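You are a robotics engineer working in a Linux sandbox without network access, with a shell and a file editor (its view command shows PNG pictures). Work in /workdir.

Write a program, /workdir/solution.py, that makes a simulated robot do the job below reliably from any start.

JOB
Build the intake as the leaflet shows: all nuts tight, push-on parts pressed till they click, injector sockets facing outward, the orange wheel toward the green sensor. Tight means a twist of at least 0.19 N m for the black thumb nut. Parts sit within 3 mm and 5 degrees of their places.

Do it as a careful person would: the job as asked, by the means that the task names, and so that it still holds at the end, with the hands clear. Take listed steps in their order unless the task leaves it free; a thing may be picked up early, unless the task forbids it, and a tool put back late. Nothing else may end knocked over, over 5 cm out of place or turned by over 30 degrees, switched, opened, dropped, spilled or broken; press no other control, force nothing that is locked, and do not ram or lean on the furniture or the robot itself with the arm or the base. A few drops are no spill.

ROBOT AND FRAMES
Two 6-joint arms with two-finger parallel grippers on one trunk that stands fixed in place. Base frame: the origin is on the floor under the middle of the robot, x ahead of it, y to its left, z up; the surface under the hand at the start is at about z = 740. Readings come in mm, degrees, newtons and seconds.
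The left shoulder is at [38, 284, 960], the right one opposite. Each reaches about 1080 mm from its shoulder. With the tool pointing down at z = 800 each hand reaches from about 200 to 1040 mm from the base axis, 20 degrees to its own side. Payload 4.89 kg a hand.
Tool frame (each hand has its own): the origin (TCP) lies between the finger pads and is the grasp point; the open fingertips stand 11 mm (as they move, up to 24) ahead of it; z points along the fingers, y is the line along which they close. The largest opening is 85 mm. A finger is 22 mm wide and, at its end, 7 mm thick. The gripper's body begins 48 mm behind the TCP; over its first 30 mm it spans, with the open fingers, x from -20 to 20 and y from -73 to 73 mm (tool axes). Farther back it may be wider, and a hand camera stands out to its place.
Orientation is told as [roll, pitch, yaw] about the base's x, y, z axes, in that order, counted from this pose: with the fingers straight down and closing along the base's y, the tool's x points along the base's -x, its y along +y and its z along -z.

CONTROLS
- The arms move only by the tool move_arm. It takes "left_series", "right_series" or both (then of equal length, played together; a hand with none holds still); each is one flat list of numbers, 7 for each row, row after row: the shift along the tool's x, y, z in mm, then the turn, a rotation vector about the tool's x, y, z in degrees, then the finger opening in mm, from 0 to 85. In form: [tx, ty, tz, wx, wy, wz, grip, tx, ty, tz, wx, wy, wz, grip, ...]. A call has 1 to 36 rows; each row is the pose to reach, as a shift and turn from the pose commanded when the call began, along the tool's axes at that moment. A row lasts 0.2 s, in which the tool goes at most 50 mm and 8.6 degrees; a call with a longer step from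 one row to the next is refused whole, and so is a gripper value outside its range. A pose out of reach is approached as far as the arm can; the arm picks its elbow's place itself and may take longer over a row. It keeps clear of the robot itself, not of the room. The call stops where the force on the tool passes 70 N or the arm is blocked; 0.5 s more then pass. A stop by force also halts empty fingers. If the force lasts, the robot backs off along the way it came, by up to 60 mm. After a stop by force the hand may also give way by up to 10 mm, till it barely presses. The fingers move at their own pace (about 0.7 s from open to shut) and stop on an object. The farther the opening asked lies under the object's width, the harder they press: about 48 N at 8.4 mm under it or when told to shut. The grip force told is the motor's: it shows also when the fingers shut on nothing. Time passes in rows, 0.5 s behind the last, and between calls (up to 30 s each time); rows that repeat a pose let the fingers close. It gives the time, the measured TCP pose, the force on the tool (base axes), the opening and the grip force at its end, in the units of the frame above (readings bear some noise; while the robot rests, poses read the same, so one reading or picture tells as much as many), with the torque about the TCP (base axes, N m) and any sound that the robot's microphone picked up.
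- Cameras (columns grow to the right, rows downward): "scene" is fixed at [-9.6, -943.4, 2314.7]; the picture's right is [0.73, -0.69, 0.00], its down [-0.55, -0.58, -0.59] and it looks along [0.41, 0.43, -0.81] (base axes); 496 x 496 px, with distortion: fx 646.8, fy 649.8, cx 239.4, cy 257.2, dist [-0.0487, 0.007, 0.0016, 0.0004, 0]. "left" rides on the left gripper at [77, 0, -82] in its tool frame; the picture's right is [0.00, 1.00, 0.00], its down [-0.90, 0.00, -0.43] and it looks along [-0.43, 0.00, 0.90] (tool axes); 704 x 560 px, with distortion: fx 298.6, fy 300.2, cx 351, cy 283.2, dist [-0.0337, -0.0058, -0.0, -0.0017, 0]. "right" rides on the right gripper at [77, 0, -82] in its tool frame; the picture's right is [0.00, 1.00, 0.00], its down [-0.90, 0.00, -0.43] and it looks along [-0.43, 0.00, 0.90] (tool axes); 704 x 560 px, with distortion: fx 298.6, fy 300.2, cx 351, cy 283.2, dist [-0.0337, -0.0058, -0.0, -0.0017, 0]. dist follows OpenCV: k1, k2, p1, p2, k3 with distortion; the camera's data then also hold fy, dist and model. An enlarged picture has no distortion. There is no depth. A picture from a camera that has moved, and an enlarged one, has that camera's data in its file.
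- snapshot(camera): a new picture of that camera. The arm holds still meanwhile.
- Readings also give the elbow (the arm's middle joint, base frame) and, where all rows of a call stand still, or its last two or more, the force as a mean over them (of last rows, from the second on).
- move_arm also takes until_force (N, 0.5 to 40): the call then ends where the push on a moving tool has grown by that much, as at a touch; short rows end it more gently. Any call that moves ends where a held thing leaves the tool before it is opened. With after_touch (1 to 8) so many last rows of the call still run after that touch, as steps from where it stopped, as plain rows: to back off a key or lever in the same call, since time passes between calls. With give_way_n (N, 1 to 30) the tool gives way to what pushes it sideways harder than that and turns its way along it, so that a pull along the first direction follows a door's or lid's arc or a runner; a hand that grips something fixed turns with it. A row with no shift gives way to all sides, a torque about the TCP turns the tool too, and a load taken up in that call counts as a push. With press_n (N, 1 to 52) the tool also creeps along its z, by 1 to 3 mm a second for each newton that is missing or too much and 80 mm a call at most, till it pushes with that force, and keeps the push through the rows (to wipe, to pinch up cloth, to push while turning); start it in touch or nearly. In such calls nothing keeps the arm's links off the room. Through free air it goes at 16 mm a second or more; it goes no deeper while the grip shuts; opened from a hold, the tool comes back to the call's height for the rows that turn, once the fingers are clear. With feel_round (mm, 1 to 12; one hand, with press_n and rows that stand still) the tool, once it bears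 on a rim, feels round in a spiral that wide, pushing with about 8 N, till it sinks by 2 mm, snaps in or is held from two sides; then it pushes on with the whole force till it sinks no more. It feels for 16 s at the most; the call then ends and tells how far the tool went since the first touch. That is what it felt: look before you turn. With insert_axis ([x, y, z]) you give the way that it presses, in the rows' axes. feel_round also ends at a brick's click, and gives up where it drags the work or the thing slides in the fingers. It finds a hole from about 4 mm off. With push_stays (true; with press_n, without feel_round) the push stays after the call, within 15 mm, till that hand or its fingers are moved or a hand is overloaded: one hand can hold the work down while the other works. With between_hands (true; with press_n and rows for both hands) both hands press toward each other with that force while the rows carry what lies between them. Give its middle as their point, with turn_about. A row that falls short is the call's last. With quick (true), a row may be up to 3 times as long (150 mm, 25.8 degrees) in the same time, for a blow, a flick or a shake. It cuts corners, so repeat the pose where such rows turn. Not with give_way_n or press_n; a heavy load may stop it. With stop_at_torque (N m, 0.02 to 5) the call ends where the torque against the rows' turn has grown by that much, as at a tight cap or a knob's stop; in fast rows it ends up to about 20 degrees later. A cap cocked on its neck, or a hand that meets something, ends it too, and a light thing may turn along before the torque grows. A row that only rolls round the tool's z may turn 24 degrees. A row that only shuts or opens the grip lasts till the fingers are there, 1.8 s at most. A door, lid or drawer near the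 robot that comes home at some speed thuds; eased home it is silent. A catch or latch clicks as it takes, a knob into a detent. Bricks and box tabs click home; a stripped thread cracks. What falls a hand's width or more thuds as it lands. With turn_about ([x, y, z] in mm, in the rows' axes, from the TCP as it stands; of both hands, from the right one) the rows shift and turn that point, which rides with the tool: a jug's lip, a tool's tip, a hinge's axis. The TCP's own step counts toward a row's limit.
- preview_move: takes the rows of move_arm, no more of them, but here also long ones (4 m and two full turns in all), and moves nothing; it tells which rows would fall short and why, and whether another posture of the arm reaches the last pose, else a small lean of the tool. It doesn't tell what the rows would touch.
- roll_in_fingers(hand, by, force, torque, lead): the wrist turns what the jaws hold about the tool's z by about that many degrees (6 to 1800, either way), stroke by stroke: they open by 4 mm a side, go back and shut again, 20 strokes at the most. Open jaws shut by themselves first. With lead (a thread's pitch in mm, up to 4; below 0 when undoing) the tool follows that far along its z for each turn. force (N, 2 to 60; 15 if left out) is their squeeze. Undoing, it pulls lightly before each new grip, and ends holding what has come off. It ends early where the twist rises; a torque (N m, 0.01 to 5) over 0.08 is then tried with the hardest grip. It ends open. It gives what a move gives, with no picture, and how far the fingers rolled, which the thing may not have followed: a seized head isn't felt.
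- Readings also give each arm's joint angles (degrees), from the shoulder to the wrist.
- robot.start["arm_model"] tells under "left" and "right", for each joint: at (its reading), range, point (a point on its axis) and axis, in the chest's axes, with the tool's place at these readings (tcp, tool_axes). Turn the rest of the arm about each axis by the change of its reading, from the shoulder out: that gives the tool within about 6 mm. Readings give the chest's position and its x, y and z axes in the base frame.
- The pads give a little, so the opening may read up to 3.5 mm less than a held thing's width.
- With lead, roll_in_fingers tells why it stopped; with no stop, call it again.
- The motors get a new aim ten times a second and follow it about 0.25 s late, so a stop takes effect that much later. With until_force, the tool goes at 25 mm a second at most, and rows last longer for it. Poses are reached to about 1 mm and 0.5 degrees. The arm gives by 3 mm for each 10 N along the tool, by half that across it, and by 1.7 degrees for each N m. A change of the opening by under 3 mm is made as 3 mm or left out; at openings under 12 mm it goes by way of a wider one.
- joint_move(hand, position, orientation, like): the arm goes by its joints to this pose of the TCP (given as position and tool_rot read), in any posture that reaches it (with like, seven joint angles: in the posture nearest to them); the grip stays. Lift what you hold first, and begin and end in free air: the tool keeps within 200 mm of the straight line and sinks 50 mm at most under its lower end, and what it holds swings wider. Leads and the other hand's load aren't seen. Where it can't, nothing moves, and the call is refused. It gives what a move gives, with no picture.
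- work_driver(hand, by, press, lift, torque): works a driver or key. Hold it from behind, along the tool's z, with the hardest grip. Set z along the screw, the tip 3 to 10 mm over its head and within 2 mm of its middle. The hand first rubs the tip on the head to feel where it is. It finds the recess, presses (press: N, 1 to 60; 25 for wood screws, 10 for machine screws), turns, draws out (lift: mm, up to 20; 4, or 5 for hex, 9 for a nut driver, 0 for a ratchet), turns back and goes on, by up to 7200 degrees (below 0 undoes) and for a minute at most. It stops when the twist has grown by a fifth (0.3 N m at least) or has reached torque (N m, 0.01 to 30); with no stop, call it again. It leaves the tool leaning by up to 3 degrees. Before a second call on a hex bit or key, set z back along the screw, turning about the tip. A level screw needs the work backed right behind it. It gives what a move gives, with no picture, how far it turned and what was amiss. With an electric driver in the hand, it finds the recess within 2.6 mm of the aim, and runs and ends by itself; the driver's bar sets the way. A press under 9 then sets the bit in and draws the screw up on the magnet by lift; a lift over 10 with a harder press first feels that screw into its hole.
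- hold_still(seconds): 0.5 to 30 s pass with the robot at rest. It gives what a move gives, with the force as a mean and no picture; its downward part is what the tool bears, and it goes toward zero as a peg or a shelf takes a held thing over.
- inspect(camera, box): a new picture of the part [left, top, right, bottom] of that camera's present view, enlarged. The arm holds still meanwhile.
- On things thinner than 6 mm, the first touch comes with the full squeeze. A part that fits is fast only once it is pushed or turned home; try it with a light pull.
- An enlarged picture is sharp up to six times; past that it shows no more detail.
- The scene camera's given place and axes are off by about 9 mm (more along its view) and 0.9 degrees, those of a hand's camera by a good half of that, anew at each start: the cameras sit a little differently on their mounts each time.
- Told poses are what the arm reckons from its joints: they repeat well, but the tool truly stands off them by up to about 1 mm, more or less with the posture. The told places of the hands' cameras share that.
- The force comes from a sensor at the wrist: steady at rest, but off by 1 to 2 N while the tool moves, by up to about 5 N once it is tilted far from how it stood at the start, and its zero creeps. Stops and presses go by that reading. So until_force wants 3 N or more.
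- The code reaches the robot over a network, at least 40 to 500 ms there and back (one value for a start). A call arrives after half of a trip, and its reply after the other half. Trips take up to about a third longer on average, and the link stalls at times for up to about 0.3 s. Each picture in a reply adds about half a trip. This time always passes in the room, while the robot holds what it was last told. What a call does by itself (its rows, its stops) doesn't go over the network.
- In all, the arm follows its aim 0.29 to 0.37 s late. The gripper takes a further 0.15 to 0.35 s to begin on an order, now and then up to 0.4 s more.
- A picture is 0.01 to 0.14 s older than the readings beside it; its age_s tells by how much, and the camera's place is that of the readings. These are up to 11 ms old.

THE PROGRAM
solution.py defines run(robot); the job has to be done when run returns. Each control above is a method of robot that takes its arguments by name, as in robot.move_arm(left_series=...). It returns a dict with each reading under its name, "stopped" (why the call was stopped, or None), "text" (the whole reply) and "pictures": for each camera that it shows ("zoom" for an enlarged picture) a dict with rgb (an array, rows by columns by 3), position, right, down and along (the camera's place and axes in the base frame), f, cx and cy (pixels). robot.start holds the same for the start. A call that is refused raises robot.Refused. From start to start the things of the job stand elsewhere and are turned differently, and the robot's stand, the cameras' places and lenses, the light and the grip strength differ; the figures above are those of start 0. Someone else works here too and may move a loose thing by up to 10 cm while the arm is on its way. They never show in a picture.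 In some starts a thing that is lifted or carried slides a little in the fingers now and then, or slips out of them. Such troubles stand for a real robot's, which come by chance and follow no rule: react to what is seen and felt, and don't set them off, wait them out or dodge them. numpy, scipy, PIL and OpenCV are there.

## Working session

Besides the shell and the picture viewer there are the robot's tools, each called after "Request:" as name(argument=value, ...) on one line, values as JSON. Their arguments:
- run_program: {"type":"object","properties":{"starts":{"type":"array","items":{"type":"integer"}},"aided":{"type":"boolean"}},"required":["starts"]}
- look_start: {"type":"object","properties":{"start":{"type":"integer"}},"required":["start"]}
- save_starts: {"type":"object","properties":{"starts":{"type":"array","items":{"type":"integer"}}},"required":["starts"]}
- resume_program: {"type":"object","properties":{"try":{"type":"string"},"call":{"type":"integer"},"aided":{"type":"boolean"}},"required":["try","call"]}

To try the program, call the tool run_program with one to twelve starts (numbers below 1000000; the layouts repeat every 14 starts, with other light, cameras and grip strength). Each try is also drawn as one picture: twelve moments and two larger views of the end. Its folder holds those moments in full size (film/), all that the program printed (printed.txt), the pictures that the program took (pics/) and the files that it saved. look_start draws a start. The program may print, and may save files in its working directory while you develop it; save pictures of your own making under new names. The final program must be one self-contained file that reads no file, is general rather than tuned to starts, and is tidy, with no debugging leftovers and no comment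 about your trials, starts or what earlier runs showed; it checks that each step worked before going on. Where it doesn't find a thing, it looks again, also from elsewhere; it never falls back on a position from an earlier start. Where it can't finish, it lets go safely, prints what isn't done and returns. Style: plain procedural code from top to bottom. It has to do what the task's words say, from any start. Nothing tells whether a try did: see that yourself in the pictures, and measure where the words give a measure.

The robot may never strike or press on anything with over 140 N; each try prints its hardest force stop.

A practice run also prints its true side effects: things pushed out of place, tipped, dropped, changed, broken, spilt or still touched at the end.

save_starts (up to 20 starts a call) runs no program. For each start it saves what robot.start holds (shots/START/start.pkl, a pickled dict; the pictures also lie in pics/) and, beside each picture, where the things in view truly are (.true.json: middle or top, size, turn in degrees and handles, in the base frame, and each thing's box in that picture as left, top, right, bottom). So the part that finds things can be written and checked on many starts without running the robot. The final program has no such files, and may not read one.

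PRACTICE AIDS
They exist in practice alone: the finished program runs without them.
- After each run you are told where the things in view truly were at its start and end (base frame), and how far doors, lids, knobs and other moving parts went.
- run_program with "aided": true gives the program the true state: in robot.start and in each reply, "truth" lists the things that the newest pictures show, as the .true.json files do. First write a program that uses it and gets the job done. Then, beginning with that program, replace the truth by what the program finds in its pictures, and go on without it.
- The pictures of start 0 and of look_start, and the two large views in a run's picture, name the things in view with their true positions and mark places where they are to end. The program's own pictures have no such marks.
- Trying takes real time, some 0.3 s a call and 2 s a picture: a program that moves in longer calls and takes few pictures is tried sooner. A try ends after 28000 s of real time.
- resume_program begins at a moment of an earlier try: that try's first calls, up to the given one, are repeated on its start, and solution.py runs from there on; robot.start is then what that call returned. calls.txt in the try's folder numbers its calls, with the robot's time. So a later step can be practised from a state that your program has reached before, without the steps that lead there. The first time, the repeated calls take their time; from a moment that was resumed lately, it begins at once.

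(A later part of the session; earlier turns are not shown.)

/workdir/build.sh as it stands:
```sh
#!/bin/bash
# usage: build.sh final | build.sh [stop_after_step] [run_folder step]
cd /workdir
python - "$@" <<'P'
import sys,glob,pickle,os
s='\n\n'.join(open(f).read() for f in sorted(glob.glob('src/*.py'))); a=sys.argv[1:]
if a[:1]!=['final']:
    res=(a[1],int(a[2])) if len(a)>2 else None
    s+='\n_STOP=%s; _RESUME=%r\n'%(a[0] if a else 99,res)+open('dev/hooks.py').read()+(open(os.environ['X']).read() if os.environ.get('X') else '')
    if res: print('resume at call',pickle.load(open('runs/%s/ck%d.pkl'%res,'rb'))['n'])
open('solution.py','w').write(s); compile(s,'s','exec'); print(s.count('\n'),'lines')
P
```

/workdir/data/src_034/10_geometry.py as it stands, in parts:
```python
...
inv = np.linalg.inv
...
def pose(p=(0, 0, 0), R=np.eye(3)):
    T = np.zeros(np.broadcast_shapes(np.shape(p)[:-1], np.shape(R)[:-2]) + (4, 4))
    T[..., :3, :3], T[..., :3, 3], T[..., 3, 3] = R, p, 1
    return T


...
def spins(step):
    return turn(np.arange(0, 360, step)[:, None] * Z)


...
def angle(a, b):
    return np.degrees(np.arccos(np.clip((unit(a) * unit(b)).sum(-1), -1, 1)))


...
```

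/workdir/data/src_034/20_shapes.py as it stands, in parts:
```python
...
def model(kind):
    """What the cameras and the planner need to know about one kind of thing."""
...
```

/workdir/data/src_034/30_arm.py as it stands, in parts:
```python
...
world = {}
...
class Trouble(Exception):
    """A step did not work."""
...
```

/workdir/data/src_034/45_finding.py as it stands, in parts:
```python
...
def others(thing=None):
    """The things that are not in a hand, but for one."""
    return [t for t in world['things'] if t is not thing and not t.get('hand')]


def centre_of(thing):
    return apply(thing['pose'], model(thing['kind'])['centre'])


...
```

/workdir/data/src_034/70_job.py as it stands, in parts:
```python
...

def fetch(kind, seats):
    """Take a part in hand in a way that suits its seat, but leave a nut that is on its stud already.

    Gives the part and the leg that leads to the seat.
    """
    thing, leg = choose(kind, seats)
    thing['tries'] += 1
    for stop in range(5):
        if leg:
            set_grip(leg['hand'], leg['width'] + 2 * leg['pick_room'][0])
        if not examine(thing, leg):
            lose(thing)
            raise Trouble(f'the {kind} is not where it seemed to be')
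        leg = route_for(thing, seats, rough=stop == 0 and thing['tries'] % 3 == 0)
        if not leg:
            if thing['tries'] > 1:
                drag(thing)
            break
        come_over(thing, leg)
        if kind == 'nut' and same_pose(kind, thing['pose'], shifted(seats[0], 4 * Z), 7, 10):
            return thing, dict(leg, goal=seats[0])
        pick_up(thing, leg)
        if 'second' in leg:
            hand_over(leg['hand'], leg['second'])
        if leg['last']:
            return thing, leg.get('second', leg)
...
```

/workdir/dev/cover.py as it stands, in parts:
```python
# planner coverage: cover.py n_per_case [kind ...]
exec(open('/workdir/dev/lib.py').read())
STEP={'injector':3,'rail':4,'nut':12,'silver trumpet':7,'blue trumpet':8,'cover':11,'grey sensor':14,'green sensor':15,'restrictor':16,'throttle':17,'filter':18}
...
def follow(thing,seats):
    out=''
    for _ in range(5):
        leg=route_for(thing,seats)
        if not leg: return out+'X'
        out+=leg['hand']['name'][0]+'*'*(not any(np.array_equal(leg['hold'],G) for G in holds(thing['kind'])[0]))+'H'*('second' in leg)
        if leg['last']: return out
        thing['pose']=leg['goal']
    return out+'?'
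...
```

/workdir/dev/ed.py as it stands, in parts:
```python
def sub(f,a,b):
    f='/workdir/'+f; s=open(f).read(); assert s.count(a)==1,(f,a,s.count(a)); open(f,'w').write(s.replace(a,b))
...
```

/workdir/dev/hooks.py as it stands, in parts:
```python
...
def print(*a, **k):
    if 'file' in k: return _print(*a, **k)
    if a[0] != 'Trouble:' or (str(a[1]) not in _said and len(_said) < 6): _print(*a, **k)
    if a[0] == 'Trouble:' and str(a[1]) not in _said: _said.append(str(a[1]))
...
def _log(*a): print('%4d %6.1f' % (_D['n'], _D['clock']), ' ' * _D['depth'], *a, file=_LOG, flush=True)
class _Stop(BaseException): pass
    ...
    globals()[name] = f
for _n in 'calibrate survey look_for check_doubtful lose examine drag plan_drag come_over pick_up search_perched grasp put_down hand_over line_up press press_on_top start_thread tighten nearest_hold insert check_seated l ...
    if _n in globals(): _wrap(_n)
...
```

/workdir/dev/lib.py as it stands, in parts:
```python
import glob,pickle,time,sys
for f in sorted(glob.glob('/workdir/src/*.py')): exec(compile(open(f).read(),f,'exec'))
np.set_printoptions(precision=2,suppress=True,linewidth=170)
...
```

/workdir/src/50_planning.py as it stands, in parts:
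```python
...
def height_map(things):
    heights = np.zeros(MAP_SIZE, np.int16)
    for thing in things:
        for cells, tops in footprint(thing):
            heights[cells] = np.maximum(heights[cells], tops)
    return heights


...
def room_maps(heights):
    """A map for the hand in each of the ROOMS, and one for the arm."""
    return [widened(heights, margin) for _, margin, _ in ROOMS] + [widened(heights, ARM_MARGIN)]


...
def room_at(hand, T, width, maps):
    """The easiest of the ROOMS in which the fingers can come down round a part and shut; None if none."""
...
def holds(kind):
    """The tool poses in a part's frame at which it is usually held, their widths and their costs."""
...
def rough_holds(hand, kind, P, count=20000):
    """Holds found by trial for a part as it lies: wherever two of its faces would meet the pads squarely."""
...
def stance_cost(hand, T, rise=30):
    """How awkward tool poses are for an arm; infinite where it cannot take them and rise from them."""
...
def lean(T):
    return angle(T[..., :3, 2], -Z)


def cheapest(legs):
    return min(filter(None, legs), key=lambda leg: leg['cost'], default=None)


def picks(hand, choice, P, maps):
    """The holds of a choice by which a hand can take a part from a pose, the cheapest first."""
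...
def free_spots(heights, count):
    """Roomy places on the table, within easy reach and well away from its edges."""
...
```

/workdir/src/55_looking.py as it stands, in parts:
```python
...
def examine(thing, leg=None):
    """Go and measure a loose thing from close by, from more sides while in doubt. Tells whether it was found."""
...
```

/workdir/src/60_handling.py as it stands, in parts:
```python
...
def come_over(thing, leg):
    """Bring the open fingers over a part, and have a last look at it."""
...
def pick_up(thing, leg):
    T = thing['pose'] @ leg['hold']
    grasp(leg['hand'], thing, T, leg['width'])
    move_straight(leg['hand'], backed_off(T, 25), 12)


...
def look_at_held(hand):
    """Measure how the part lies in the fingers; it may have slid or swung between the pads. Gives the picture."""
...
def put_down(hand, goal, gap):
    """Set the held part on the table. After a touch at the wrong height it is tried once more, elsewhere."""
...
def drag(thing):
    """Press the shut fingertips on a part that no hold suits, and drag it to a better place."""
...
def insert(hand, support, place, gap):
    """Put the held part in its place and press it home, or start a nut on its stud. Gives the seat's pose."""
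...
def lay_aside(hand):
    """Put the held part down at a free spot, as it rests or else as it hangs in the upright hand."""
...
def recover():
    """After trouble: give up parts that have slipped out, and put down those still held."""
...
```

```bash
cd /workdir && (timeout 560 python dev/cover.py 7 injector rail nut "grey sensor" "green sensor" > /tmp/c1.txt 2>&1 &) ; timeout 560 python dev/cover.py 7 "silver trumpet" "blue trumpet" cover restrictor throttle filter > /tmp/c2.txt 2>&1; sleep 5; cut -c1-200 /tmp/c1.txt /tmp/c2.txt
```

```text
injector (90, 97) lH lH lH rH lH rrH rrH 0.9s
injector (90, -97) lH lH lH rH lH lH X[948. -27.] 0.7s
injector (78, 97) lH lH lH lrH lH llH llH 1.1s
injector (78, -97) lH lH rrH rH llH lH rrH 0.8s
injector (102, 97) lH lH l*lH rH lH lH rH 1.0s
injector (102, -97) lH lH lH rH llH lH rH 0.6s
injector (63, 180) l l X[ 626. -184.] r X[865. 205.] X[877.  -7.] X[968.  10.] 2.4s
injector (0, 0) l r r r l l r*lH 0.8s
rail (0, 0) l l r r l l r 0.2s
rail (180, 0) lH lH lH lH lH lH l*H 0.4s
rail (90, 0) l*H l*H l*H r*H l*H l*H r*H 1.8s
rail (35, 180) l l l r l l r 0.2s
nut (0, 0) l r l lr l r l 1.0s
nut (180, 0) llll lllr lllll? X[836. 246.] lll llr lll 13.9s
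nut (90, 0) ll rrr ll lr ll lr lll 2.8s
grey sensor (90, 0) rrr rrr rr rlr rr rll rrr 1.0s
grey sensor (90, 90) rr rrr rr rr rr rll rrr 0.7s
grey sensor (0, 0) r r r r r r r 0.1s
silver trumpet (0, 0) r r r r r r r 0.5s
silver trumpet (180, 0) lrrr rrr rrr rlrr rrrr rrrr rll 3.2s
silver trumpet (81, 0) rr rr rr rrr r*rr rr rr 1.8s
blue trumpet (0, 0) r r r r r r r 0.4s
blue trumpet (180, 0) rrrr rrr l*lr rrlr rrr rll rlll 3.3s
blue trumpet (85, 0) rr rr rlr rrr rr rl rrr 1.6s
cover (0, 0) r r r r r r r 0.4s
restrictor (91, 0) rr rr rr rr rrr rr rr 1.5s
restrictor (0, 0) r r r r r r r 0.5s
restrictor (180, 0) rrr rrr rrr rlr rrr rrrr rrr 2.8s
throttle (0, 0) r r r r r r r 0.3s
throttle (180, 0) rrr rrr r*rr rlr rrr rrr rrrrr? 3.9s
throttle (90, 25) rr rr rrr rlr rr rr rrr 1.3s
throttle (90, 155) rr rrr rrr rr rr rr rrr 1.2s
throttle (90, -45) rr rrr rr rr rr rr rrrrr? 2.0s
throttle (90, -135) rr rr rr rr rr rr r*r 1.4s
filter (0, 0) r r r r r r r 0.5s
filter (180, 0) rrr rrr rrrr rrr rrr rrrr rrr 3.0s
filter (98, 0) rr rr rr rr rr rr rr 1.3s
```

```bash
cd /workdir && sed -i "s/        thing\['pose'\]=leg\['goal'\]/        thing['pose']=leg['goal']; thing['stops']=[leg['goal'],*thing.get('stops',[])[:3]]/" dev/cover.py && sed -i "s/        if not leg: return out+'X'/        if not leg:\n            p='plan_drag' in globals() and plan_drag(thing)\n            if not p: return out+'X'\n            out+='D'; thing['pose']=shifted(thing['pose'],p[2]); continue/; s/for _ in range(5):/for _ in range(8):/" dev/cover.py && sed 's#/workdir/src/#/workdir/data/src_034/#' dev/lib.py > dev/lib_old.py && sed 's#dev/lib.py#dev/lib_old.py#' dev/cover.py > dev/cover_old.py && (timeout 570 python dev/cover_old.py 7 injector nut "green sensor" > /tmp/c1.txt 2>&1 &) ; timeout 570 python dev/cover.py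 7 injector nut "green sensor" > /tmp/c2.txt 2>&1; sleep 8; cut -c1-200 /tmp/c1.txt; echo; cut -c1-200 /tmp/c2.txt
```

```text
injector (90, 97) lH lH lH rH lH rrH rrH 0.8s
injector (90, -97) lH lH lH rH lH lH DrH 0.8s
injector (78, 97) lH lH lH lrH lH llH llH 1.1s
injector (78, -97) lH lH rrH rH llH lH rrH 0.7s
injector (102, 97) lH lH l*lH rH lH lH rH 0.9s
injector (102, -97) lH lH lH rH llH lH rH 0.5s
injector (63, 180) l l X[ 626. -184.] r X[865. 205.] X[877.  -7.] X[968.  10.] 2.2s
injector (0, 0) l r r r l l r*rH 0.6s
nut (0, 0) l r l lr l lr l 0.9s
nut (180, 0) lll lllr llll l*lr lll l*llr llll 11.0s
nut (90, 0) ll rrr ll lllr ll lr ll 2.4s
green sensor (93, 0) rr rr rr rr rrr rr rr 0.8s
green sensor (0, 0) r r r r r r r 0.3s
green sensor (180, 0) rrrr rrr rlr rlr rrrr rrr rlr 1.9s


injector (90, 97) lH lH lH rH lH rrH rrH 0.9s
injector (90, -97) lH lH lH rH lH lH DrH 0.9s
injector (78, 97) lH lH lH lrH lH llH llH 1.2s
injector (78, -97) lH lH rrH rH llH lH rrH 0.8s
injector (102, 97) lH lH r*rH rH lH lH rH 1.0s
injector (102, -97) lH lH lH rH llH lH rH 0.6s
injector (63, 180) l l X[ 626. -184.] r X[865. 205.] X[877.  -7.] X[968.  10.] 2.3s
injector (0, 0) l r r r l l r*lH 0.8s
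nut (0, 0) l r l lr l lr l 1.4s
nut (180, 0) lll lllr llll Dl*llr lll r*rrr llll 23.7s
nut (90, 0) ll rrr ll lllr ll lr ll 4.2s
green sensor (93, 0) rr rr rr rr rrr rr rr 1.3s
green sensor (0, 0) r r r r r r r 0.4s
green sensor (180, 0) rrrr rrr rlr rlr rrrr rrr rlr 2.7s
```

```bash
cd /workdir && python - <<'E'
import sys; sys.path.insert(0,'dev')
from ed import *
f='src/70_job.py'
sub(f,"""            if thing['tries'] > 1:
                drag(thing)
""","""            if thing['tries'] > 1:
                dislodge(thing)
""")
sub(f,'''def fetch(kind, seats):''','''def dislodge(thing):
    """Get a part that has no route away from its place: by turns, lay it aside by whatever hold there is, or drag it."""
    kind, P, maps = thing['kind'], thing['pose'], room_maps(height_map(others(thing)))
    leg = cheapest(pick for hand in world['hands'] for choice in (holds(kind), rough_holds(hand, kind, P))
                   for pick in picks(hand, choice, P, maps))
    if leg and thing['tries'] % 2 == 0:
        come_over(thing, leg)
        pick_up(thing, leg)
        lay_aside(leg['hand'])
    else:
        drag(thing)


def fetch(kind, seats):''')
sub('dev/hooks.py',"examine drag plan_drag","examine dislodge drag plan_drag")
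E
cat > dev/x8.py <<'E'

# put the first injector down on its socket, then pretend that it has no route twice
_LIMIT = 900
_ho = hand_over; _st = dict(n=0, block=0)
def hand_over(giver, leg):
    _ho(giver, leg); _st['n'] += 1
    if _st['n'] == 1:
        hand = leg['hand']; heights = height_map(others()); maps = room_maps(heights); rest = model('injector')['rests'][6]
        look_at_held(hand)
        for spot, _ in free_spots(heights, 8):
            goals = pose(spot) @ spins(15) @ rest; T = goals @ inv(hand['hold']); cost = stance_cost(hand, T) + np.where(lean(T) < 66, lean(T) / 30, np.inf)
            for i in np.argsort(cost)[:4]:
                if cost[i] < np.inf and room_at(hand, T[i], hand['width'], maps):
                    t = hand['held']; put_down(hand, goals[i], 5); _st['block'] = 1; _st['thing'] = t; t['tries'] = 0
                    raise Trouble('test')
        _log('no place for the test', lean(T).min())
_rf = route_for
def route_for(thing, *a, **k):
    if _st['block'] and (thing is not _st['thing'] or thing['tries'] < 3): return None
    return _rf(thing, *a, **k)
_ch = choose
def choose(kind, seats):
    if _st['block'] and _st['thing']['tries'] < 2: return _st['thing'], None
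    _st['block'] = 0
    return _ch(kind, seats)
E
X=dev/x8.py ./build.sh 2
```

```text
2226 lines
```

Request:
run_program(starts=[64])

```text
start 64: the program ran to its end; ended at 349 s after 160 calls; force stops 0; side effects: none; picture: runs/035_start64/film.png
truly, at the start (base frame, mm): red fuel rail middle [645.0, 131.0, 754.0], turned 180.0 degrees; carbon plenum cover middle [572.0, -117.0, 769.0], turned -81.0 degrees; short silver trumpet middle [666.0, -564.0, 758.0], turned 20.0 degrees; long blue trumpet middle [905.0, -494.0, 767.0], turned -113.0 degrees; long blue trumpet middle [863.0, -261.0, 767.0], turned -84.0 degrees; short silver trumpet middle [491.0, -354.0, 758.0], turned -103.0 degrees; fuel injector middle [680.0, 400.0, 748.0], turned 128.0 degrees; fuel injector middle [842.0, 249.0, 748.0], turned 10.0 degrees; fuel injector middle [502.0, 228.0, 748.0], turned 85.0 degrees; fuel injector middle [848.0, 95.0, 748.0], turned -39.0 degrees; black thumb nut middle [730.0, 328.0, 747.0], turned -90.0 degrees; black thumb nut middle [585.0, 358.0, 747.0], turned 142.0 degrees; black thumb nut middle [841.0, 188.0, 747.0], turned -113.0 degrees; black thumb nut middle [574.0, 198.0, 747.0], turned 80.0 degrees; grey pressure sensor middle [921.0, -343.0, 750.0], turned -74.0 degrees; green temperature sensor middle [602.0, -497.0, 749.0], turned -112.0 degrees
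truly, at the end (base frame, mm): red fuel rail middle [645.0, 131.0, 754.0], turned 180.0 degrees; carbon plenum cover middle [572.0, -117.0, 769.0], turned -81.0 degrees; short silver trumpet middle [666.0, -564.0, 758.0], turned 20.0 degrees; long blue trumpet middle [905.0, -494.0, 767.0], turned -113.0 degrees; long blue trumpet middle [863.0, -261.0, 767.0], turned -84.0 degrees; short silver trumpet middle [491.0, -354.0, 758.0], turned -103.0 degrees; fuel injector middle [675.0, -24.0, 782.0], turned -90.0 degrees; fuel injector middle [675.0, -88.0, 782.0], turned -90.0 degrees; fuel injector middle [583.0, 264.0, 748.0], turned 101.0 degrees; fuel injector middle [675.0, -152.0, 782.0], turned -90.0 degrees; black thumb nut middle [730.0, 328.0, 747.0], turned -90.0 degrees; black thumb nut middle [585.0, 358.0, 747.0], turned 142.0 degrees; black thumb nut middle [841.0, 188.0, 747.0], turned -113.0 degrees; black thumb nut middle [574.0, 198.0, 747.0], turned 80.0 degrees; grey pressure sensor middle [921.0, -343.0, 750.0], turned -74.0 degrees; white restrictor middle [573.0, -398.0, 764.0], turned 180.0 degrees
Trouble: the injector is no longer at its place
```

```bash
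cd /workdir && grep -v "fit \|look_at_held" runs/035_start64/log.txt | cut -c1-190 | sed -n '/STEP 0/,/STEP 1/p' | head -70
```

```text
  34   74.8  === STEP 0 injector cpu 73
  34   74.8  route_for injector[500. 228. 749.] arr
  34   74.8   -> leg[left w17 (6, 4, 0) last=True H cost3.2]
  34   74.8  route_for injector[840. 249. 751.] arr
  34   74.8   -> leg[left w17 (6, 4, 0) last=True H cost4.2]
  34   74.8  route_for injector[847.  93. 749.] arr
  34   74.8   -> leg[left w17 (6, 4, 0) last=True H cost4.5]
  34   74.8  route_for injector[678. 400. 749.] arr
  34   74.8   -> leg[left w17 (6, 4, 0) last=True H cost3.6]
  35  107.5  examine injector[500. 228. 749.] leg[left w17 (6, 4, 0) last=True H cost3.2]
  39  115.5   search injector [39] 4 1.48(0.86)@501,229,748/90 1.47(0.86)@501,229,748/91 1.46(0.86)@501,229,748/91 1.17(0.63)@499,229,750/97
  39  115.5   -> True
  39  115.5  route_for injector[501. 229. 748.] arr
  39  115.5   -> leg[left w17 (6, 4, 0) last=True H cost3.2]
  39  115.5  come_over injector[501. 229. 748.] leg[left w17 (6, 4, 0) last=True H cost3.2]
  41  119.1   TROUBLE the injector is no longer at its place
  41  119.1  === STEP 0 injector cpu 78
  41  119.1  route_for injector[501. 229. 748.] arr
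  41  119.1   -> leg[left w17 (6, 4, 0) last=True H cost3.2]
  41  119.1  route_for injector[840. 249. 751.] arr
  41  119.1   -> leg[left w17 (6, 4, 0) last=True H cost4.2]
  41  119.1  route_for injector[847.  93. 749.] arr
  41  119.1   -> leg[left w17 (6, 4, 0) last=True H cost4.5]
  41  119.1  route_for injector[678. 400. 749.] arr
  41  119.1   -> leg[left w17 (6, 4, 0) last=True H cost3.6]
  41  119.1  examine injector[678. 400. 749.] leg[left w17 (6, 4, 0) last=True H cost3.6]
  44  124.9   search injector [44] 4 1.45(0.85)@680,400,748/90 1.45(0.84)@680,400,748/90 1.44(0.84)@679,400,748/91 1.44(0.84)@679,400,748/91
  44  124.9   -> True
  44  124.9  route_for injector[679. 400. 748.] arr
  44  124.9   -> leg[left w17 (6, 4, 0) last=True H cost3.6]
  44  124.9  come_over injector[679. 400. 748.] leg[left w17 (6, 4, 0) last=True H cost3.6]
  46  128.5  pick_up injector[679. 400. 748.] leg[left w17 (6, 4, 0) last=True H cost3.6]
  46  128.5   grasp left injector[679. 400. 748.] [669.2 385.6 767.5]l1 17.00
  48  133.1    grip 0 -> 16.8 force 61.6
  49  134.7  hand_over left leg[right w17 None last=None cost1.9]
  57  153.7   grasp right injector[ 592. -125.  903.] [ 596.9 -137.5  921.4]l30 17.00
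  59  158.2    grip 0 -> 17.2 force 61.3
  63  168.3  no place for the test 62.65538861069533
  63  168.3  insert right base[ 722. -121.  786.] [-78.  96.  16.]l180 6
  63  168.3   line_up right base[ 722. -121.  786.] [-78.  96.  16.]l180 True
  67  175.5   press right [680.6 -23.6 804.1]l1 42
  74  185.0    PRESS 14.2/0 1.2/1 1.1/7 1.0/10 0.9/14 -0.1/18!snap -0.1/3 lat [0.3 0.1] [-1.7 -0.9]
  76  188.8  check_seated right injector[675. -24. 782.] [679.7 -23.9 756.1]l180
  77  188.8  === STEP 1 injector cpu 84
```

```bash
cd /workdir && cat > dev/x8.py <<'E'

# dislodge one thing of each kind by a hold and by dragging
_LIMIT = 1500
def do_step(*a):
    for kind in ('injector', 'nut', 'green sensor', 'grey sensor', 'silver trumpet', 'rail', 'restrictor'):
        for tries in (2, 3):
            t = [t for t in world['things'] if t['kind'] == kind and t['loose']][0]; t['tries'] = tries
            try:
                recover(); examine(t); a = centre_of(t); dislodge(t); b = centre_of(t); ok = examine(t)
                print(kind, tries, a.round(), b.round(), ok, centre_of(t).round(), round(angle(t['pose'][:3, 2], Z)))
            except Trouble as e: print(kind, tries, 'trouble', e)
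    raise _Stop()
E
X=dev/x8.py ./build.sh 3 035_start64 2
```

```text
resume at call 116
2213 lines
```

Request:
resume_program(try="035_start64", call=116)

```text
start 64: the program ran to its end; ended at 738 s after 229 calls; force stops 0; side effects: none; picture: runs/036_start64/film.png
truly, at the start (base frame, mm): red fuel rail middle [645.0, 131.0, 754.0], turned 180.0 degrees; carbon plenum cover middle [572.0, -117.0, 769.0], turned -81.0 degrees; short silver trumpet middle [666.0, -564.0, 758.0], turned 20.0 degrees; long blue trumpet middle [905.0, -494.0, 767.0], turned -113.0 degrees; long blue trumpet middle [863.0, -261.0, 767.0], turned -84.0 degrees; short silver trumpet middle [491.0, -354.0, 758.0], turned -103.0 degrees; fuel injector middle [680.0, 400.0, 748.0], turned 128.0 degrees; fuel injector middle [842.0, 249.0, 748.0], turned 10.0 degrees; fuel injector middle [502.0, 228.0, 748.0], turned 85.0 degrees; fuel injector middle [848.0, 95.0, 748.0], turned -39.0 degrees; black thumb nut middle [730.0, 328.0, 747.0], turned -90.0 degrees; black thumb nut middle [585.0, 358.0, 747.0], turned 142.0 degrees; black thumb nut middle [841.0, 188.0, 747.0], turned -113.0 degrees; black thumb nut middle [574.0, 198.0, 747.0], turned 80.0 degrees; grey pressure sensor middle [921.0, -343.0, 750.0], turned -74.0 degrees; green temperature sensor middle [602.0, -497.0, 749.0], turned -112.0 degrees
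truly, at the end (base frame, mm): red fuel rail middle [500.0, 349.0, 754.0], turned -90.0 degrees; carbon plenum cover middle [572.0, -117.0, 769.0], turned -81.0 degrees; short silver trumpet middle [666.0, -564.0, 758.0], turned 20.0 degrees; long blue trumpet middle [905.0, -494.0, 767.0], turned -113.0 degrees; long blue trumpet middle [863.0, -261.0, 767.0], turned -84.0 degrees; short silver trumpet middle [870.0, 10.0, 758.0], turned -66.0 degrees; fuel injector middle [675.0, -24.0, 782.0], turned -90.0 degrees; fuel injector middle [675.0, -88.0, 782.0], turned -90.0 degrees; fuel injector middle [834.0, 292.0, 748.0], turned 90.0 degrees; fuel injector middle [848.0, 95.0, 748.0], turned -39.0 degrees; black thumb nut middle [730.0, 328.0, 747.0], turned -90.0 degrees; black thumb nut middle [585.0, 358.0, 747.0], turned 142.0 degrees; black thumb nut middle [927.0, 255.0, 747.0], turned -158.0 degrees; black thumb nut middle [574.0, 198.0, 747.0], turned 80.0 degrees; grey pressure sensor middle [869.0, -70.0, 750.0], turned -165.0 degrees; green temperature sensor middle [827.0, -391.0, 749.0], turned 2.0 degrees
injector 2 [583. 264. 748.] [890. 270. 748.] True [890. 271. 748.] 90
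injector 3 [890. 271. 748.] [834. 291. 748.] True [834. 291. 748.] 90
nut 2 [841. 188. 748.] [890. 210. 748.] True [889. 210. 748.] 0
nut 3 [889. 210. 748.] [928. 256. 748.] True [926. 255. 748.] 0
green sensor 2 [ 602. -497.  749.] [ 826. -390.  749.] True [ 829. -390.  749.] 91
green sensor 3 [ 829. -390.  749.] [ 819. -449.  749.] True [ 827. -391.  749.] 90
grey sensor 2 [ 921. -343.  750.] [870. -10. 750.] True [870. -10. 751.] 88
grey sensor 3 [870. -10. 751.] [870. -70. 751.] True [869. -70. 751.] 88
silver trumpet 2 [ 491. -354.  758.] [870.  10. 758.] True [870.   9. 758.] 0
silver trumpet 3 [870.   9. 758.] [870.   9. 758.] True [870.   9. 758.] 0
rail 2 [644. 132. 754.] [510. 290. 754.] True [510. 289. 754.] 0
rail 3 [510. 289. 754.] [499. 348. 754.] True [500. 348. 754.] 0
restrictor 2 [ 574. -398.  764.] [690. 130. 764.] True [690. 127. 764.] 91
restrictor 3 [690. 127. 764.] [749. 137. 764.] True [748. 127. 764.] 91
```

```bash
cd /workdir && grep -c "leant" runs/036_start64/log.txt; grep "REPLY\|TROUBLE" runs/036_start64/log.txt | cut -c1-160 | head; ./build.sh && cp -r src data/src_037; cat src/10_geometry.py src/20_shapes.py
```

```text
0
2201 lines
# ---------------------------------------------------------------- geometry

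X, Y, Z = np.eye(3)
inv = np.linalg.inv
norm = np.linalg.norm


def unit(v):
    v = np.asarray(v, float)
    return v / np.maximum(norm(v, axis=-1, keepdims=True), 1e-9)


def rot(degrees):
    """The rotation matrices of one or more rotation vectors."""
    return Rotation.from_rotvec(np.radians(degrees)).as_matrix()


def rotvec(R):
    return np.degrees(Rotation.from_matrix(R[..., :3, :3]).as_rotvec())


def pose(p=(0, 0, 0), R=np.eye(3)):
    T = np.zeros(np.broadcast_shapes(np.shape(p)[:-1], np.shape(R)[:-2]) + (4, 4))
    T[..., :3, :3], T[..., :3, 3], T[..., 3, 3] = R, p, 1
    return T


def turn(degrees):
    return pose(R=rot(degrees))


def spins(step):
    return turn(np.arange(0, 360, step)[:, None] * Z)


def shifted(T, by):
    return pose(T[..., :3, 3] + by, T[..., :3, :3])


def pairs(A, B):
    """The product of each pose of A with each pose of B."""
    return (A.reshape(-1, 1, 4, 4) @ B.reshape(1, -1, 4, 4)).reshape(-1, 4, 4)


def apply(T, points):
    if T.ndim == 2:
        return np.asarray(points, float) @ T[:3, :3].T + T[:3, 3]
    return points @ T[:, :3, :3].swapaxes(1, 2) + T[:, None, :3, 3]


def angle(a, b):
    return np.degrees(np.arccos(np.clip((unit(a) * unit(b)).sum(-1), -1, 1)))


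def heading(v):
    return np.degrees(np.arctan2(v[1], v[0]))


def aligning(a, b):
    """The smallest rotation that takes direction a to direction b."""
    return rot(unit(np.cross(a, b)) * angle(a, b))


def outline(half_x, half_y, corner=0):
    """Corners of a rounded rectangle, a circle if all three measures are equal."""
    if corner == 0:
        return np.array([[1, 1], [-1, 1], [-1, -1], [1, -1]]) * [half_x, half_y]
    if half_x == half_y == corner:
        a = np.radians(np.arange(0, 360, 10))
        return corner * np.c_[np.cos(a), np.sin(a)]
    a = np.radians(np.arange(4)[:, None] * 90 + np.linspace(0, 90, 7)).ravel()
    centres = np.repeat(outline(half_x - corner, half_y - corner), 7, axis=0)
    return centres + corner * np.c_[np.cos(a), np.sin(a)]


def solid(colour, low, high, z0, z1, at=np.eye(4)):
    """A convex piece between two outlines at the heights z0 and z1 of the frame `at`."""
    a, b = apply(at, np.c_[low, np.full(len(low), z0)]), apply(at, np.c_[high, np.full(len(high), z1)])
    normals = np.vstack([unit(np.cross(np.roll(a, -1, 0) - a, b - a)), -at[:3, 2], at[:3, 2]])
    offsets = (normals * np.vstack([a, a[0], b[0]])).sum(1)
    centre = (a + b).mean(0) / 2
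    return dict(colour=colour, rings=(a, b), normals=normals, offsets=offsets, centre=centre,
                radius=norm(np.vstack([a, b]) - centre, axis=1).max())


def block(colour, xs, ys, zs, corner=0, taper=0):
    half = np.array([xs[1] - xs[0], ys[1] - ys[0]]) / 2
    at = pose([np.mean(xs), np.mean(ys), 0])
    return [solid(colour, outline(*half, corner), outline(*(half - taper), corner), *zs, at)]


def bar(colour, start, end, half_x, half_y):
    section, way = outline(half_x, half_y), np.subtract(end, start)
    return [solid(colour, section, section, -half_y, norm(way) + half_y, pose(start, aligning(Z, way)))]


def lathe(colour, profile, at=(0, 0, 0), axis=Z):
    """The pieces of a turned shape, from its (height, radius) profile."""
    frame = pose(at, aligning(Z, axis))
    return [solid(colour, outline(r0, r0, r0), outline(r1, r1, r1), z0, z1, frame)
            for (z0, r0), (z1, r1) in zip(profile, profile[1:]) if z1 > z0]


def disc(colour, radius, at, facing=1):
    """A patch of colour on a face that looks up (1) or down (-1)."""
    return [dict(colour=colour, at=np.array(at, float), size=radius, normal=Z * facing)]


def ring(colour, radius, at, facing=1):
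    """A disc with a sharp rim, such as a hole."""
    return [dict(disc(colour, radius, at, facing)[0], hole=np.c_[outline(radius, radius, radius), np.zeros(36)] + at)]


def edge_samples(pieces, step):
    """Points on all edges: place, direction and the normals of the two faces that meet there."""
    rows = []
    for piece in pieces:
        if 'hole' in piece:
            a = piece['hole'][::1 if piece['size'] > 3 * step else 2]
            n = np.tile(piece['normal'], (len(a), 1))
            rows.append(np.stack([a, unit(np.roll(a, -1, 0) - np.roll(a, 1, 0)), n, n], 1))
        if 'rings' not in piece:
            continue
        (a, b), n = piece['rings'], piece['normals']
        sides = n[:-2]
        for start, end, n1, n2 in ((a, np.roll(a, -1, 0), sides, sides * 0 + n[-2]),
                                   (b, np.roll(b, -1, 0), sides, sides * 0 + n[-1]),
                                   (a, b, sides, np.roll(sides, 1, 0))):
            steps = norm(end - start, axis=1) / step
            marks = np.cumsum(steps) if end is not b else np.cumsum(np.ceil(steps))
            s = np.arange(0.5, marks[-1])
            i = np.searchsorted(marks, s)
            t = (marks[i] - s) / np.diff(marks, prepend=0)[i]
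            rows.append(np.stack([end[i] + (start - end)[i] * t[:, None], unit(end - start)[i], n1[i], n2[i]], 1))
    return np.concatenate(rows)


def depth_in(pieces, points):
    """How far each point lies inside the pieces; below zero outside."""
    return np.max([(p['offsets'] - points @ p['normals'].T).min(1) for p in pieces], axis=0)


def surface_samples(pieces, step):
    """Points spread over the outer surface, with their normals and colours."""
    solids = [p for p in pieces if 'rings' in p]
    random = np.random.default_rng(0)
    points, normals, colours = [], [], []
    for piece in solids:
        a, b = piece['rings']
        a2, b2, count = np.roll(a, -1, 0), np.roll(b, -1, 0), len(a)
        triangles = np.concatenate([np.stack(t, 1) for t in (
            (a, a2, b), (a2, b2, b), (a, a2, a * 0 + a.mean(0)), (b, b2, b * 0 + b.mean(0)))])
        faces = np.r_[np.arange(count), np.arange(count), [count] * count, [count + 1] * count]
        area = np.cumsum(norm(np.cross(*(triangles[:, 1:] - triangles[:, :1]).swapaxes(0, 1)), axis=1)) / 2
        i = np.searchsorted(area, np.arange(0.5 * step ** 2, area[-1], step ** 2))
        points.append((random.dirichlet([1, 1, 1], len(i))[:, :, None] * triangles[i]).sum(1))
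        normals.append(piece['normals'][faces[i]])
        colours += [piece['colour']] * len(i)
    points, normals, colours = np.vstack(points), np.vstack(normals), np.array(colours, dtype=object)
    for piece in pieces:
        if 'rings' not in piece:
            offset = points - piece['at']
            colours[(abs(offset[:, 2]) < 0.1) & (norm(offset, axis=1) < piece['size'])] = piece['colour']
    outer = depth_in(solids, points + 0.2 * normals) < 0
    return points[outer], normals[outer], colours[outer]


def hidden(solids, points, eye):
    """Which of the points the solids hide from the eye."""
    result = np.zeros(len(points), bool)
    rays = eye - points
    directions = unit(rays)
    for piece in solids:
        offset = piece['centre'] - points
        along = np.maximum((offset * directions).sum(1), 0)
        i = np.flatnonzero(~result & ((offset ** 2).sum(1) - along ** 2 < piece['radius'] ** 2))
        if len(i):
            room = piece['offsets'] - 0.15 - points[i] @ piece['normals'].T
            rate = rays[i] @ piece['normals'].T + 1e-9
            t = room / rate
            result[i] = np.where(rate < 0, t, 0).max(1).clip(0) < np.where(rate > 0, t, 1).min(1).clip(None, 1)
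    return result
# ---------------------------------------------------------------- the kit
# Each part's frame lies in the middle of its underside, turned as it is when fitted.
# The base's x points from the injector bosses to the tray, its y to the left.

ROW = (96, 32, -32, -96)
BOSS_X = -78
RAIL_STUDS = [(-106, 64), (-106, -64)]
COVER_STUDS = [(-16, 168), (-16, -168)]


def base_pieces():
    pieces = block('steel', (-121, 51.5), (-185, 185), (0, 10))
    pieces += block('slate', (-44, 44), (-138, 138), (42.5, 46.5), 17)
    for y in ROW:
        pieces += lathe('slate', [(10, 13), (26, 13)], (BOSS_X, y, 0)) + ring('dark', 6.2, (BOSS_X, y, 26))
        pieces += lathe('dark', [(10, 23.7), (16, 23.7), (16, 21.5), (42.5, 21.5)], (0, y, 0))
        pieces += ring('dark', 18.2, (0, y, 46.5))
    for s in (1, -1):
        pieces += block('slate', sorted((s * 40, s * 44)), (-121, 121), (46.5, 62))
        pieces += block('slate', (-27, 27), sorted((s * 134, s * 138)), (46.5, 62))
    for studs, top in ((RAIL_STUDS, 80.4), (COVER_STUDS, 62.2)):
        tip = top + (12.2 if studs is RAIL_STUDS else 10.3)
        for x, y in studs:
            pieces += lathe('steel', [(10, 7), (top, 7), (top, 3), (tip - 2, 3), (tip, 1.8)], (x, y, 0))
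    return pieces


def cover_pieces():
    pieces = block('dark', (-44, 44), (-134.5, 134.5), (0, 42), 19, 11)
    pieces += lathe('steel', [(42, 24), (48, 24), (48, 20), (56.5, 20), (58, 18.6)]) + ring('dark', 14.8, (0, 0, 58))
    pieces += block('steel', (-11, 11), (68, 96), (42, 45)) + lathe('steel', [(45, 3.4), (51, 3.4), (52, 2.4)], (0, 82, 0))
    pieces += lathe('brass', [(42, 10), (45, 10), (45, 4.9), (52, 4.9), (53, 3.9)], (0, -82, 0))
    for x, y in COVER_STUDS:
        pieces += block('steel', (x - 11, x + 11), sorted((y * 0.77, y * 178 / 168)), (0, 4)) + ring('dark', 3.4, (x, y, 4))
    return pieces


def rail_pieces():
    pieces = block('red', (-9.5, 9.5), (-110, 110), (9.7, 27))
    pieces += lathe('blue', [(-133, 4), (-129.5, 5.8), (-118, 5.8), (-118, 7.6), (116, 7.6)], (0, 0, 18), Y)
    for y in ROW:
        pieces += lathe('red', [(0, 9), (9.7, 9)], (0, y, 0))
    for _, y in RAIL_STUDS:
        pieces += block('red', (-38, -9), (y - 10, y + 10), (20.5, 27), 2) + ring('dark', 3.5, (-28, y, 27))
    return pieces


def trumpet_pieces(wall, mouth, core, top):
    return (lathe(wall, [(0, 17.7), (8, 17.7), (8, 21), (11, 21), (11, 18), (top - 12, 18), (top - 4, 20.3)])
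            + lathe(mouth, [(top - 4, 20.3), (top - 2, 25), (top, 25)]) + ring(mouth, 22, (0, 0, top))
            + disc(core, 13, (0, 0, top)) + disc(core, 14, (0, 0, 0), -1))


PIECES = {
    'base': base_pieces(),
    'cover': cover_pieces(),
    'rail': rail_pieces(),
    'leaflet': [solid('white', outline(94, 213) + (94, 0), outline(2, 213) + (154, 0), 0, 263)],
    'holder': block('white', (-92, 92), (-20, 20), (0, 14))
    + [ring('slate', 6.8, (x, 0, 14))[0] for x in (-69, -23, 23, 69)],
    'injector': lathe('chrome', [(0, 4.7), (1.3, 6), (10, 6), (10, 8.5), (21, 8.5)])
    + lathe('yellow', [(21, 8.5), (38, 8.5), (40, 7)]) + lathe('chrome', [(40, 5), (50.6, 5), (52, 3.7)])
    + block('dark', (-18.8, -6), (-6.3, 6.3), (26, 37)),
    'nut': lathe('dark', [(0, 7.2), (4.2, 7.2), (4.2, 11.6), (14.3, 11.6), (15, 11)]) + ring('dark', 4.1, (0, 0, 15))
    + ring('dark', 4.1, (0, 0, 0), -1),
    'blue trumpet': trumpet_pieces('blue', 'blue', 'blue', 54),
    'silver trumpet': trumpet_pieces('mirror', 'steel', 'chrome', 36),
    'green sensor': lathe('brass', [(0, 9.5), (9, 9.5)]) + lathe('green', [(9, 8.5), (24, 8.5), (26, 7)])
    + ring('dark', 4.5, (0, 0, 26)) + ring('dark', 5.2, (0, 0, 0), -1),
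    'grey sensor': block('slate', (-10, 10), (-14, 14), (0, 10), 1.7) + block('slate', (-10, 10), (-14, 14), (10, 16), 1.7)
    + block('slate', (-10, 10), (-14, 14), (16, 16.8), 1.7, 1.2) + block('dark', (-4.4, 4.4), (-6, 6), (16.8, 25), 1)
    + ring('dark', 3.8, (0, 0, 0), -1),
    'restrictor': lathe('white', [(0, 24.5), (13.4, 24.5), (17.4, 19.1), (39.4, 13.7), (44.2, 14.6), (49.2, 23.3), (52.3, 23.3),
                                  (52.3, 20), (60.5, 20), (62, 18.6)]) + ring('steel', 21.5, (0, 0, 0), -1)
    + ring('steel', 15.8, (0, 0, 62)),
    'throttle': lathe('mirror', [(0, 24.3), (26.3, 24.3)]) + lathe('steel', [(26.3, 19.8), (34.7, 19.8), (36.2, 18.4)])
    + disc('steel', 25, (0, 0, 26.3)) + ring('brass', 15.2, (0, 0, 36.2)) + lathe('orange', [(-34.2, 12), (-28.6, 12)], (0, 0, 16.8), Y),
    'filter': lathe('dark', [(0, 24.9), (11, 24.9), (11, 28.6), (15, 28.6)]) + lathe('maroon', [(15, 27.6), (51, 22.6)])
    + lathe('mirror', [(51, 23.2), (54, 23.2)]),
}

# How a thing can rest on the table, as (tilt of its axis, spin about it); the likeliest come first.
UPRIGHT, UPSIDE_DOWN = (0, 0), (180, 0)
RESTS = {
    'injector': [(tilt, spin) for tilt in (90, 78, 102) for spin in (97, -97)] + [(63, 180), UPRIGHT],
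    'nut': [UPRIGHT, UPSIDE_DOWN, (90, 0)],
    'rail': [UPRIGHT, UPSIDE_DOWN, (90, 0), (35, 180)],
    'blue trumpet': [UPRIGHT, UPSIDE_DOWN, (85, 0)],
    'silver trumpet': [UPRIGHT, UPSIDE_DOWN, (81, 0)],
    'green sensor': [(93, 0), UPRIGHT, UPSIDE_DOWN],
    'grey sensor': [(90, 0), (90, 90), UPRIGHT],
    'restrictor': [(91, 0), UPRIGHT, UPSIDE_DOWN],
    'throttle': [UPRIGHT, UPSIDE_DOWN, (90, 25), (90, 155), (90, -45), (90, -135)],
    'filter': [UPRIGHT, UPSIDE_DOWN, (98, 0)],
}
# These have to point the right way; their last piece, the socket or the wheel, shows it.
MARKED = ('injector', 'throttle')
ROUND = ('nut', 'blue trumpet', 'silver trumpet', 'green sensor', 'restrictor', 'filter')


def fingertip(opening):
    """How far the fingertips stand ahead of the TCP."""
    return np.sqrt(57.15 ** 2 - (opening / 2 - 6.4) ** 2) - 33.3


def pad_pieces(opening):
    pieces, h, tip = [], opening / 2, fingertip(opening)
    for s in (1, -1):
        for inner, outer in ((0, 1.4), (1.4, 6.6)):
            pieces += block('steel', (-11, 11), sorted((s * (h + inner), s * (h + outer))), (tip - 37.5, tip - 3.7))
        pieces += [solid('steel', outline(11, 3.3), outline(7, 3.3), tip - 3.7, tip, pose(s * (h + 3.3) * Y))]
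    return pieces


@functools.lru_cache(None)
def gripper_pieces(opening):
    pieces, h, tip = pad_pieces(opening), opening / 2, fingertip(opening)
    for s in (1, -1):
        knuckle, heel = (0, s * (h + 7.5), tip - 42.5), (0, s * (h + 25), tip - 48.5)
        pieces += block('dark', (-8, 8), sorted((s * (h + 6.6), s * (h + 13.2))), (tip - 42, tip - 10))
        pieces += bar('dark', knuckle, heel, 14, 6.5) + bar('dark', (0, s * 13, -77), knuckle, 17.5, 6.3)
        pieces += bar('dark', (0, s * 58, -75), heel, 14, 8)
    return pieces + block('dark', (-20, 20), (-38, 38), (-80, -48))


WRIST_PIECES = (lathe('dark', [(-190, 41), (-80, 38), (-70, 30)]) + block('dark', (-57, -35), (-20, 20), (-125, -83))
                + block('dark', (35, 75), (-7, 7), (-124, -93)) + block('dark', (64, 102), (-15, 15), (-113, -75)))


@functools.lru_cache(None)
def model(kind):
    """What the cameras and the planner need to know about one kind of thing."""
    pieces = PIECES[kind]
    solids = [p for p in pieces if 'rings' in p]
    corners = np.vstack([r for p in solids for r in p['rings']])
    centre = (corners.min(0) + corners.max(0)) / 2
    radius = norm(corners - centre, axis=1).max()
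    points, normals, colours = surface_samples(pieces, radius / 30)
    random = np.random.default_rng(0)
    shares = {c: np.mean(colours == c) for c in sorted(set(colours))}
    chance = np.array([shares[c] for c in colours]) ** -0.5
    spots = random.choice(len(points), 120, replace=False, p=chance / chance.sum())
    outward = unit(random.normal(size=(70, 3)))
    tips = corners[(corners @ outward.T).argmax(0)]
    rests = np.array([turn(tilt * Y) @ turn(spin * Z) for tilt, spin in RESTS.get(kind, [UPRIGHT])])
    rests = rests @ pose(-centre)
    return dict(solids=solids, corners=corners, centre=centre, radius=radius, skin=points, skin_normals=normals,
                edges=edge_samples(pieces, min(3.01, 0.5 + radius / 50)),
                spots=points[spots], normals=normals[spots], colours=[list(SHADES).index(c) for c in colours[spots]],
                tips=tips, halo=tips + (3 + radius / 25) * outward, outward=outward,
                rests=shifted(rests, -apply(rests, corners)[..., 2].min(1)[:, None] * Z))
```

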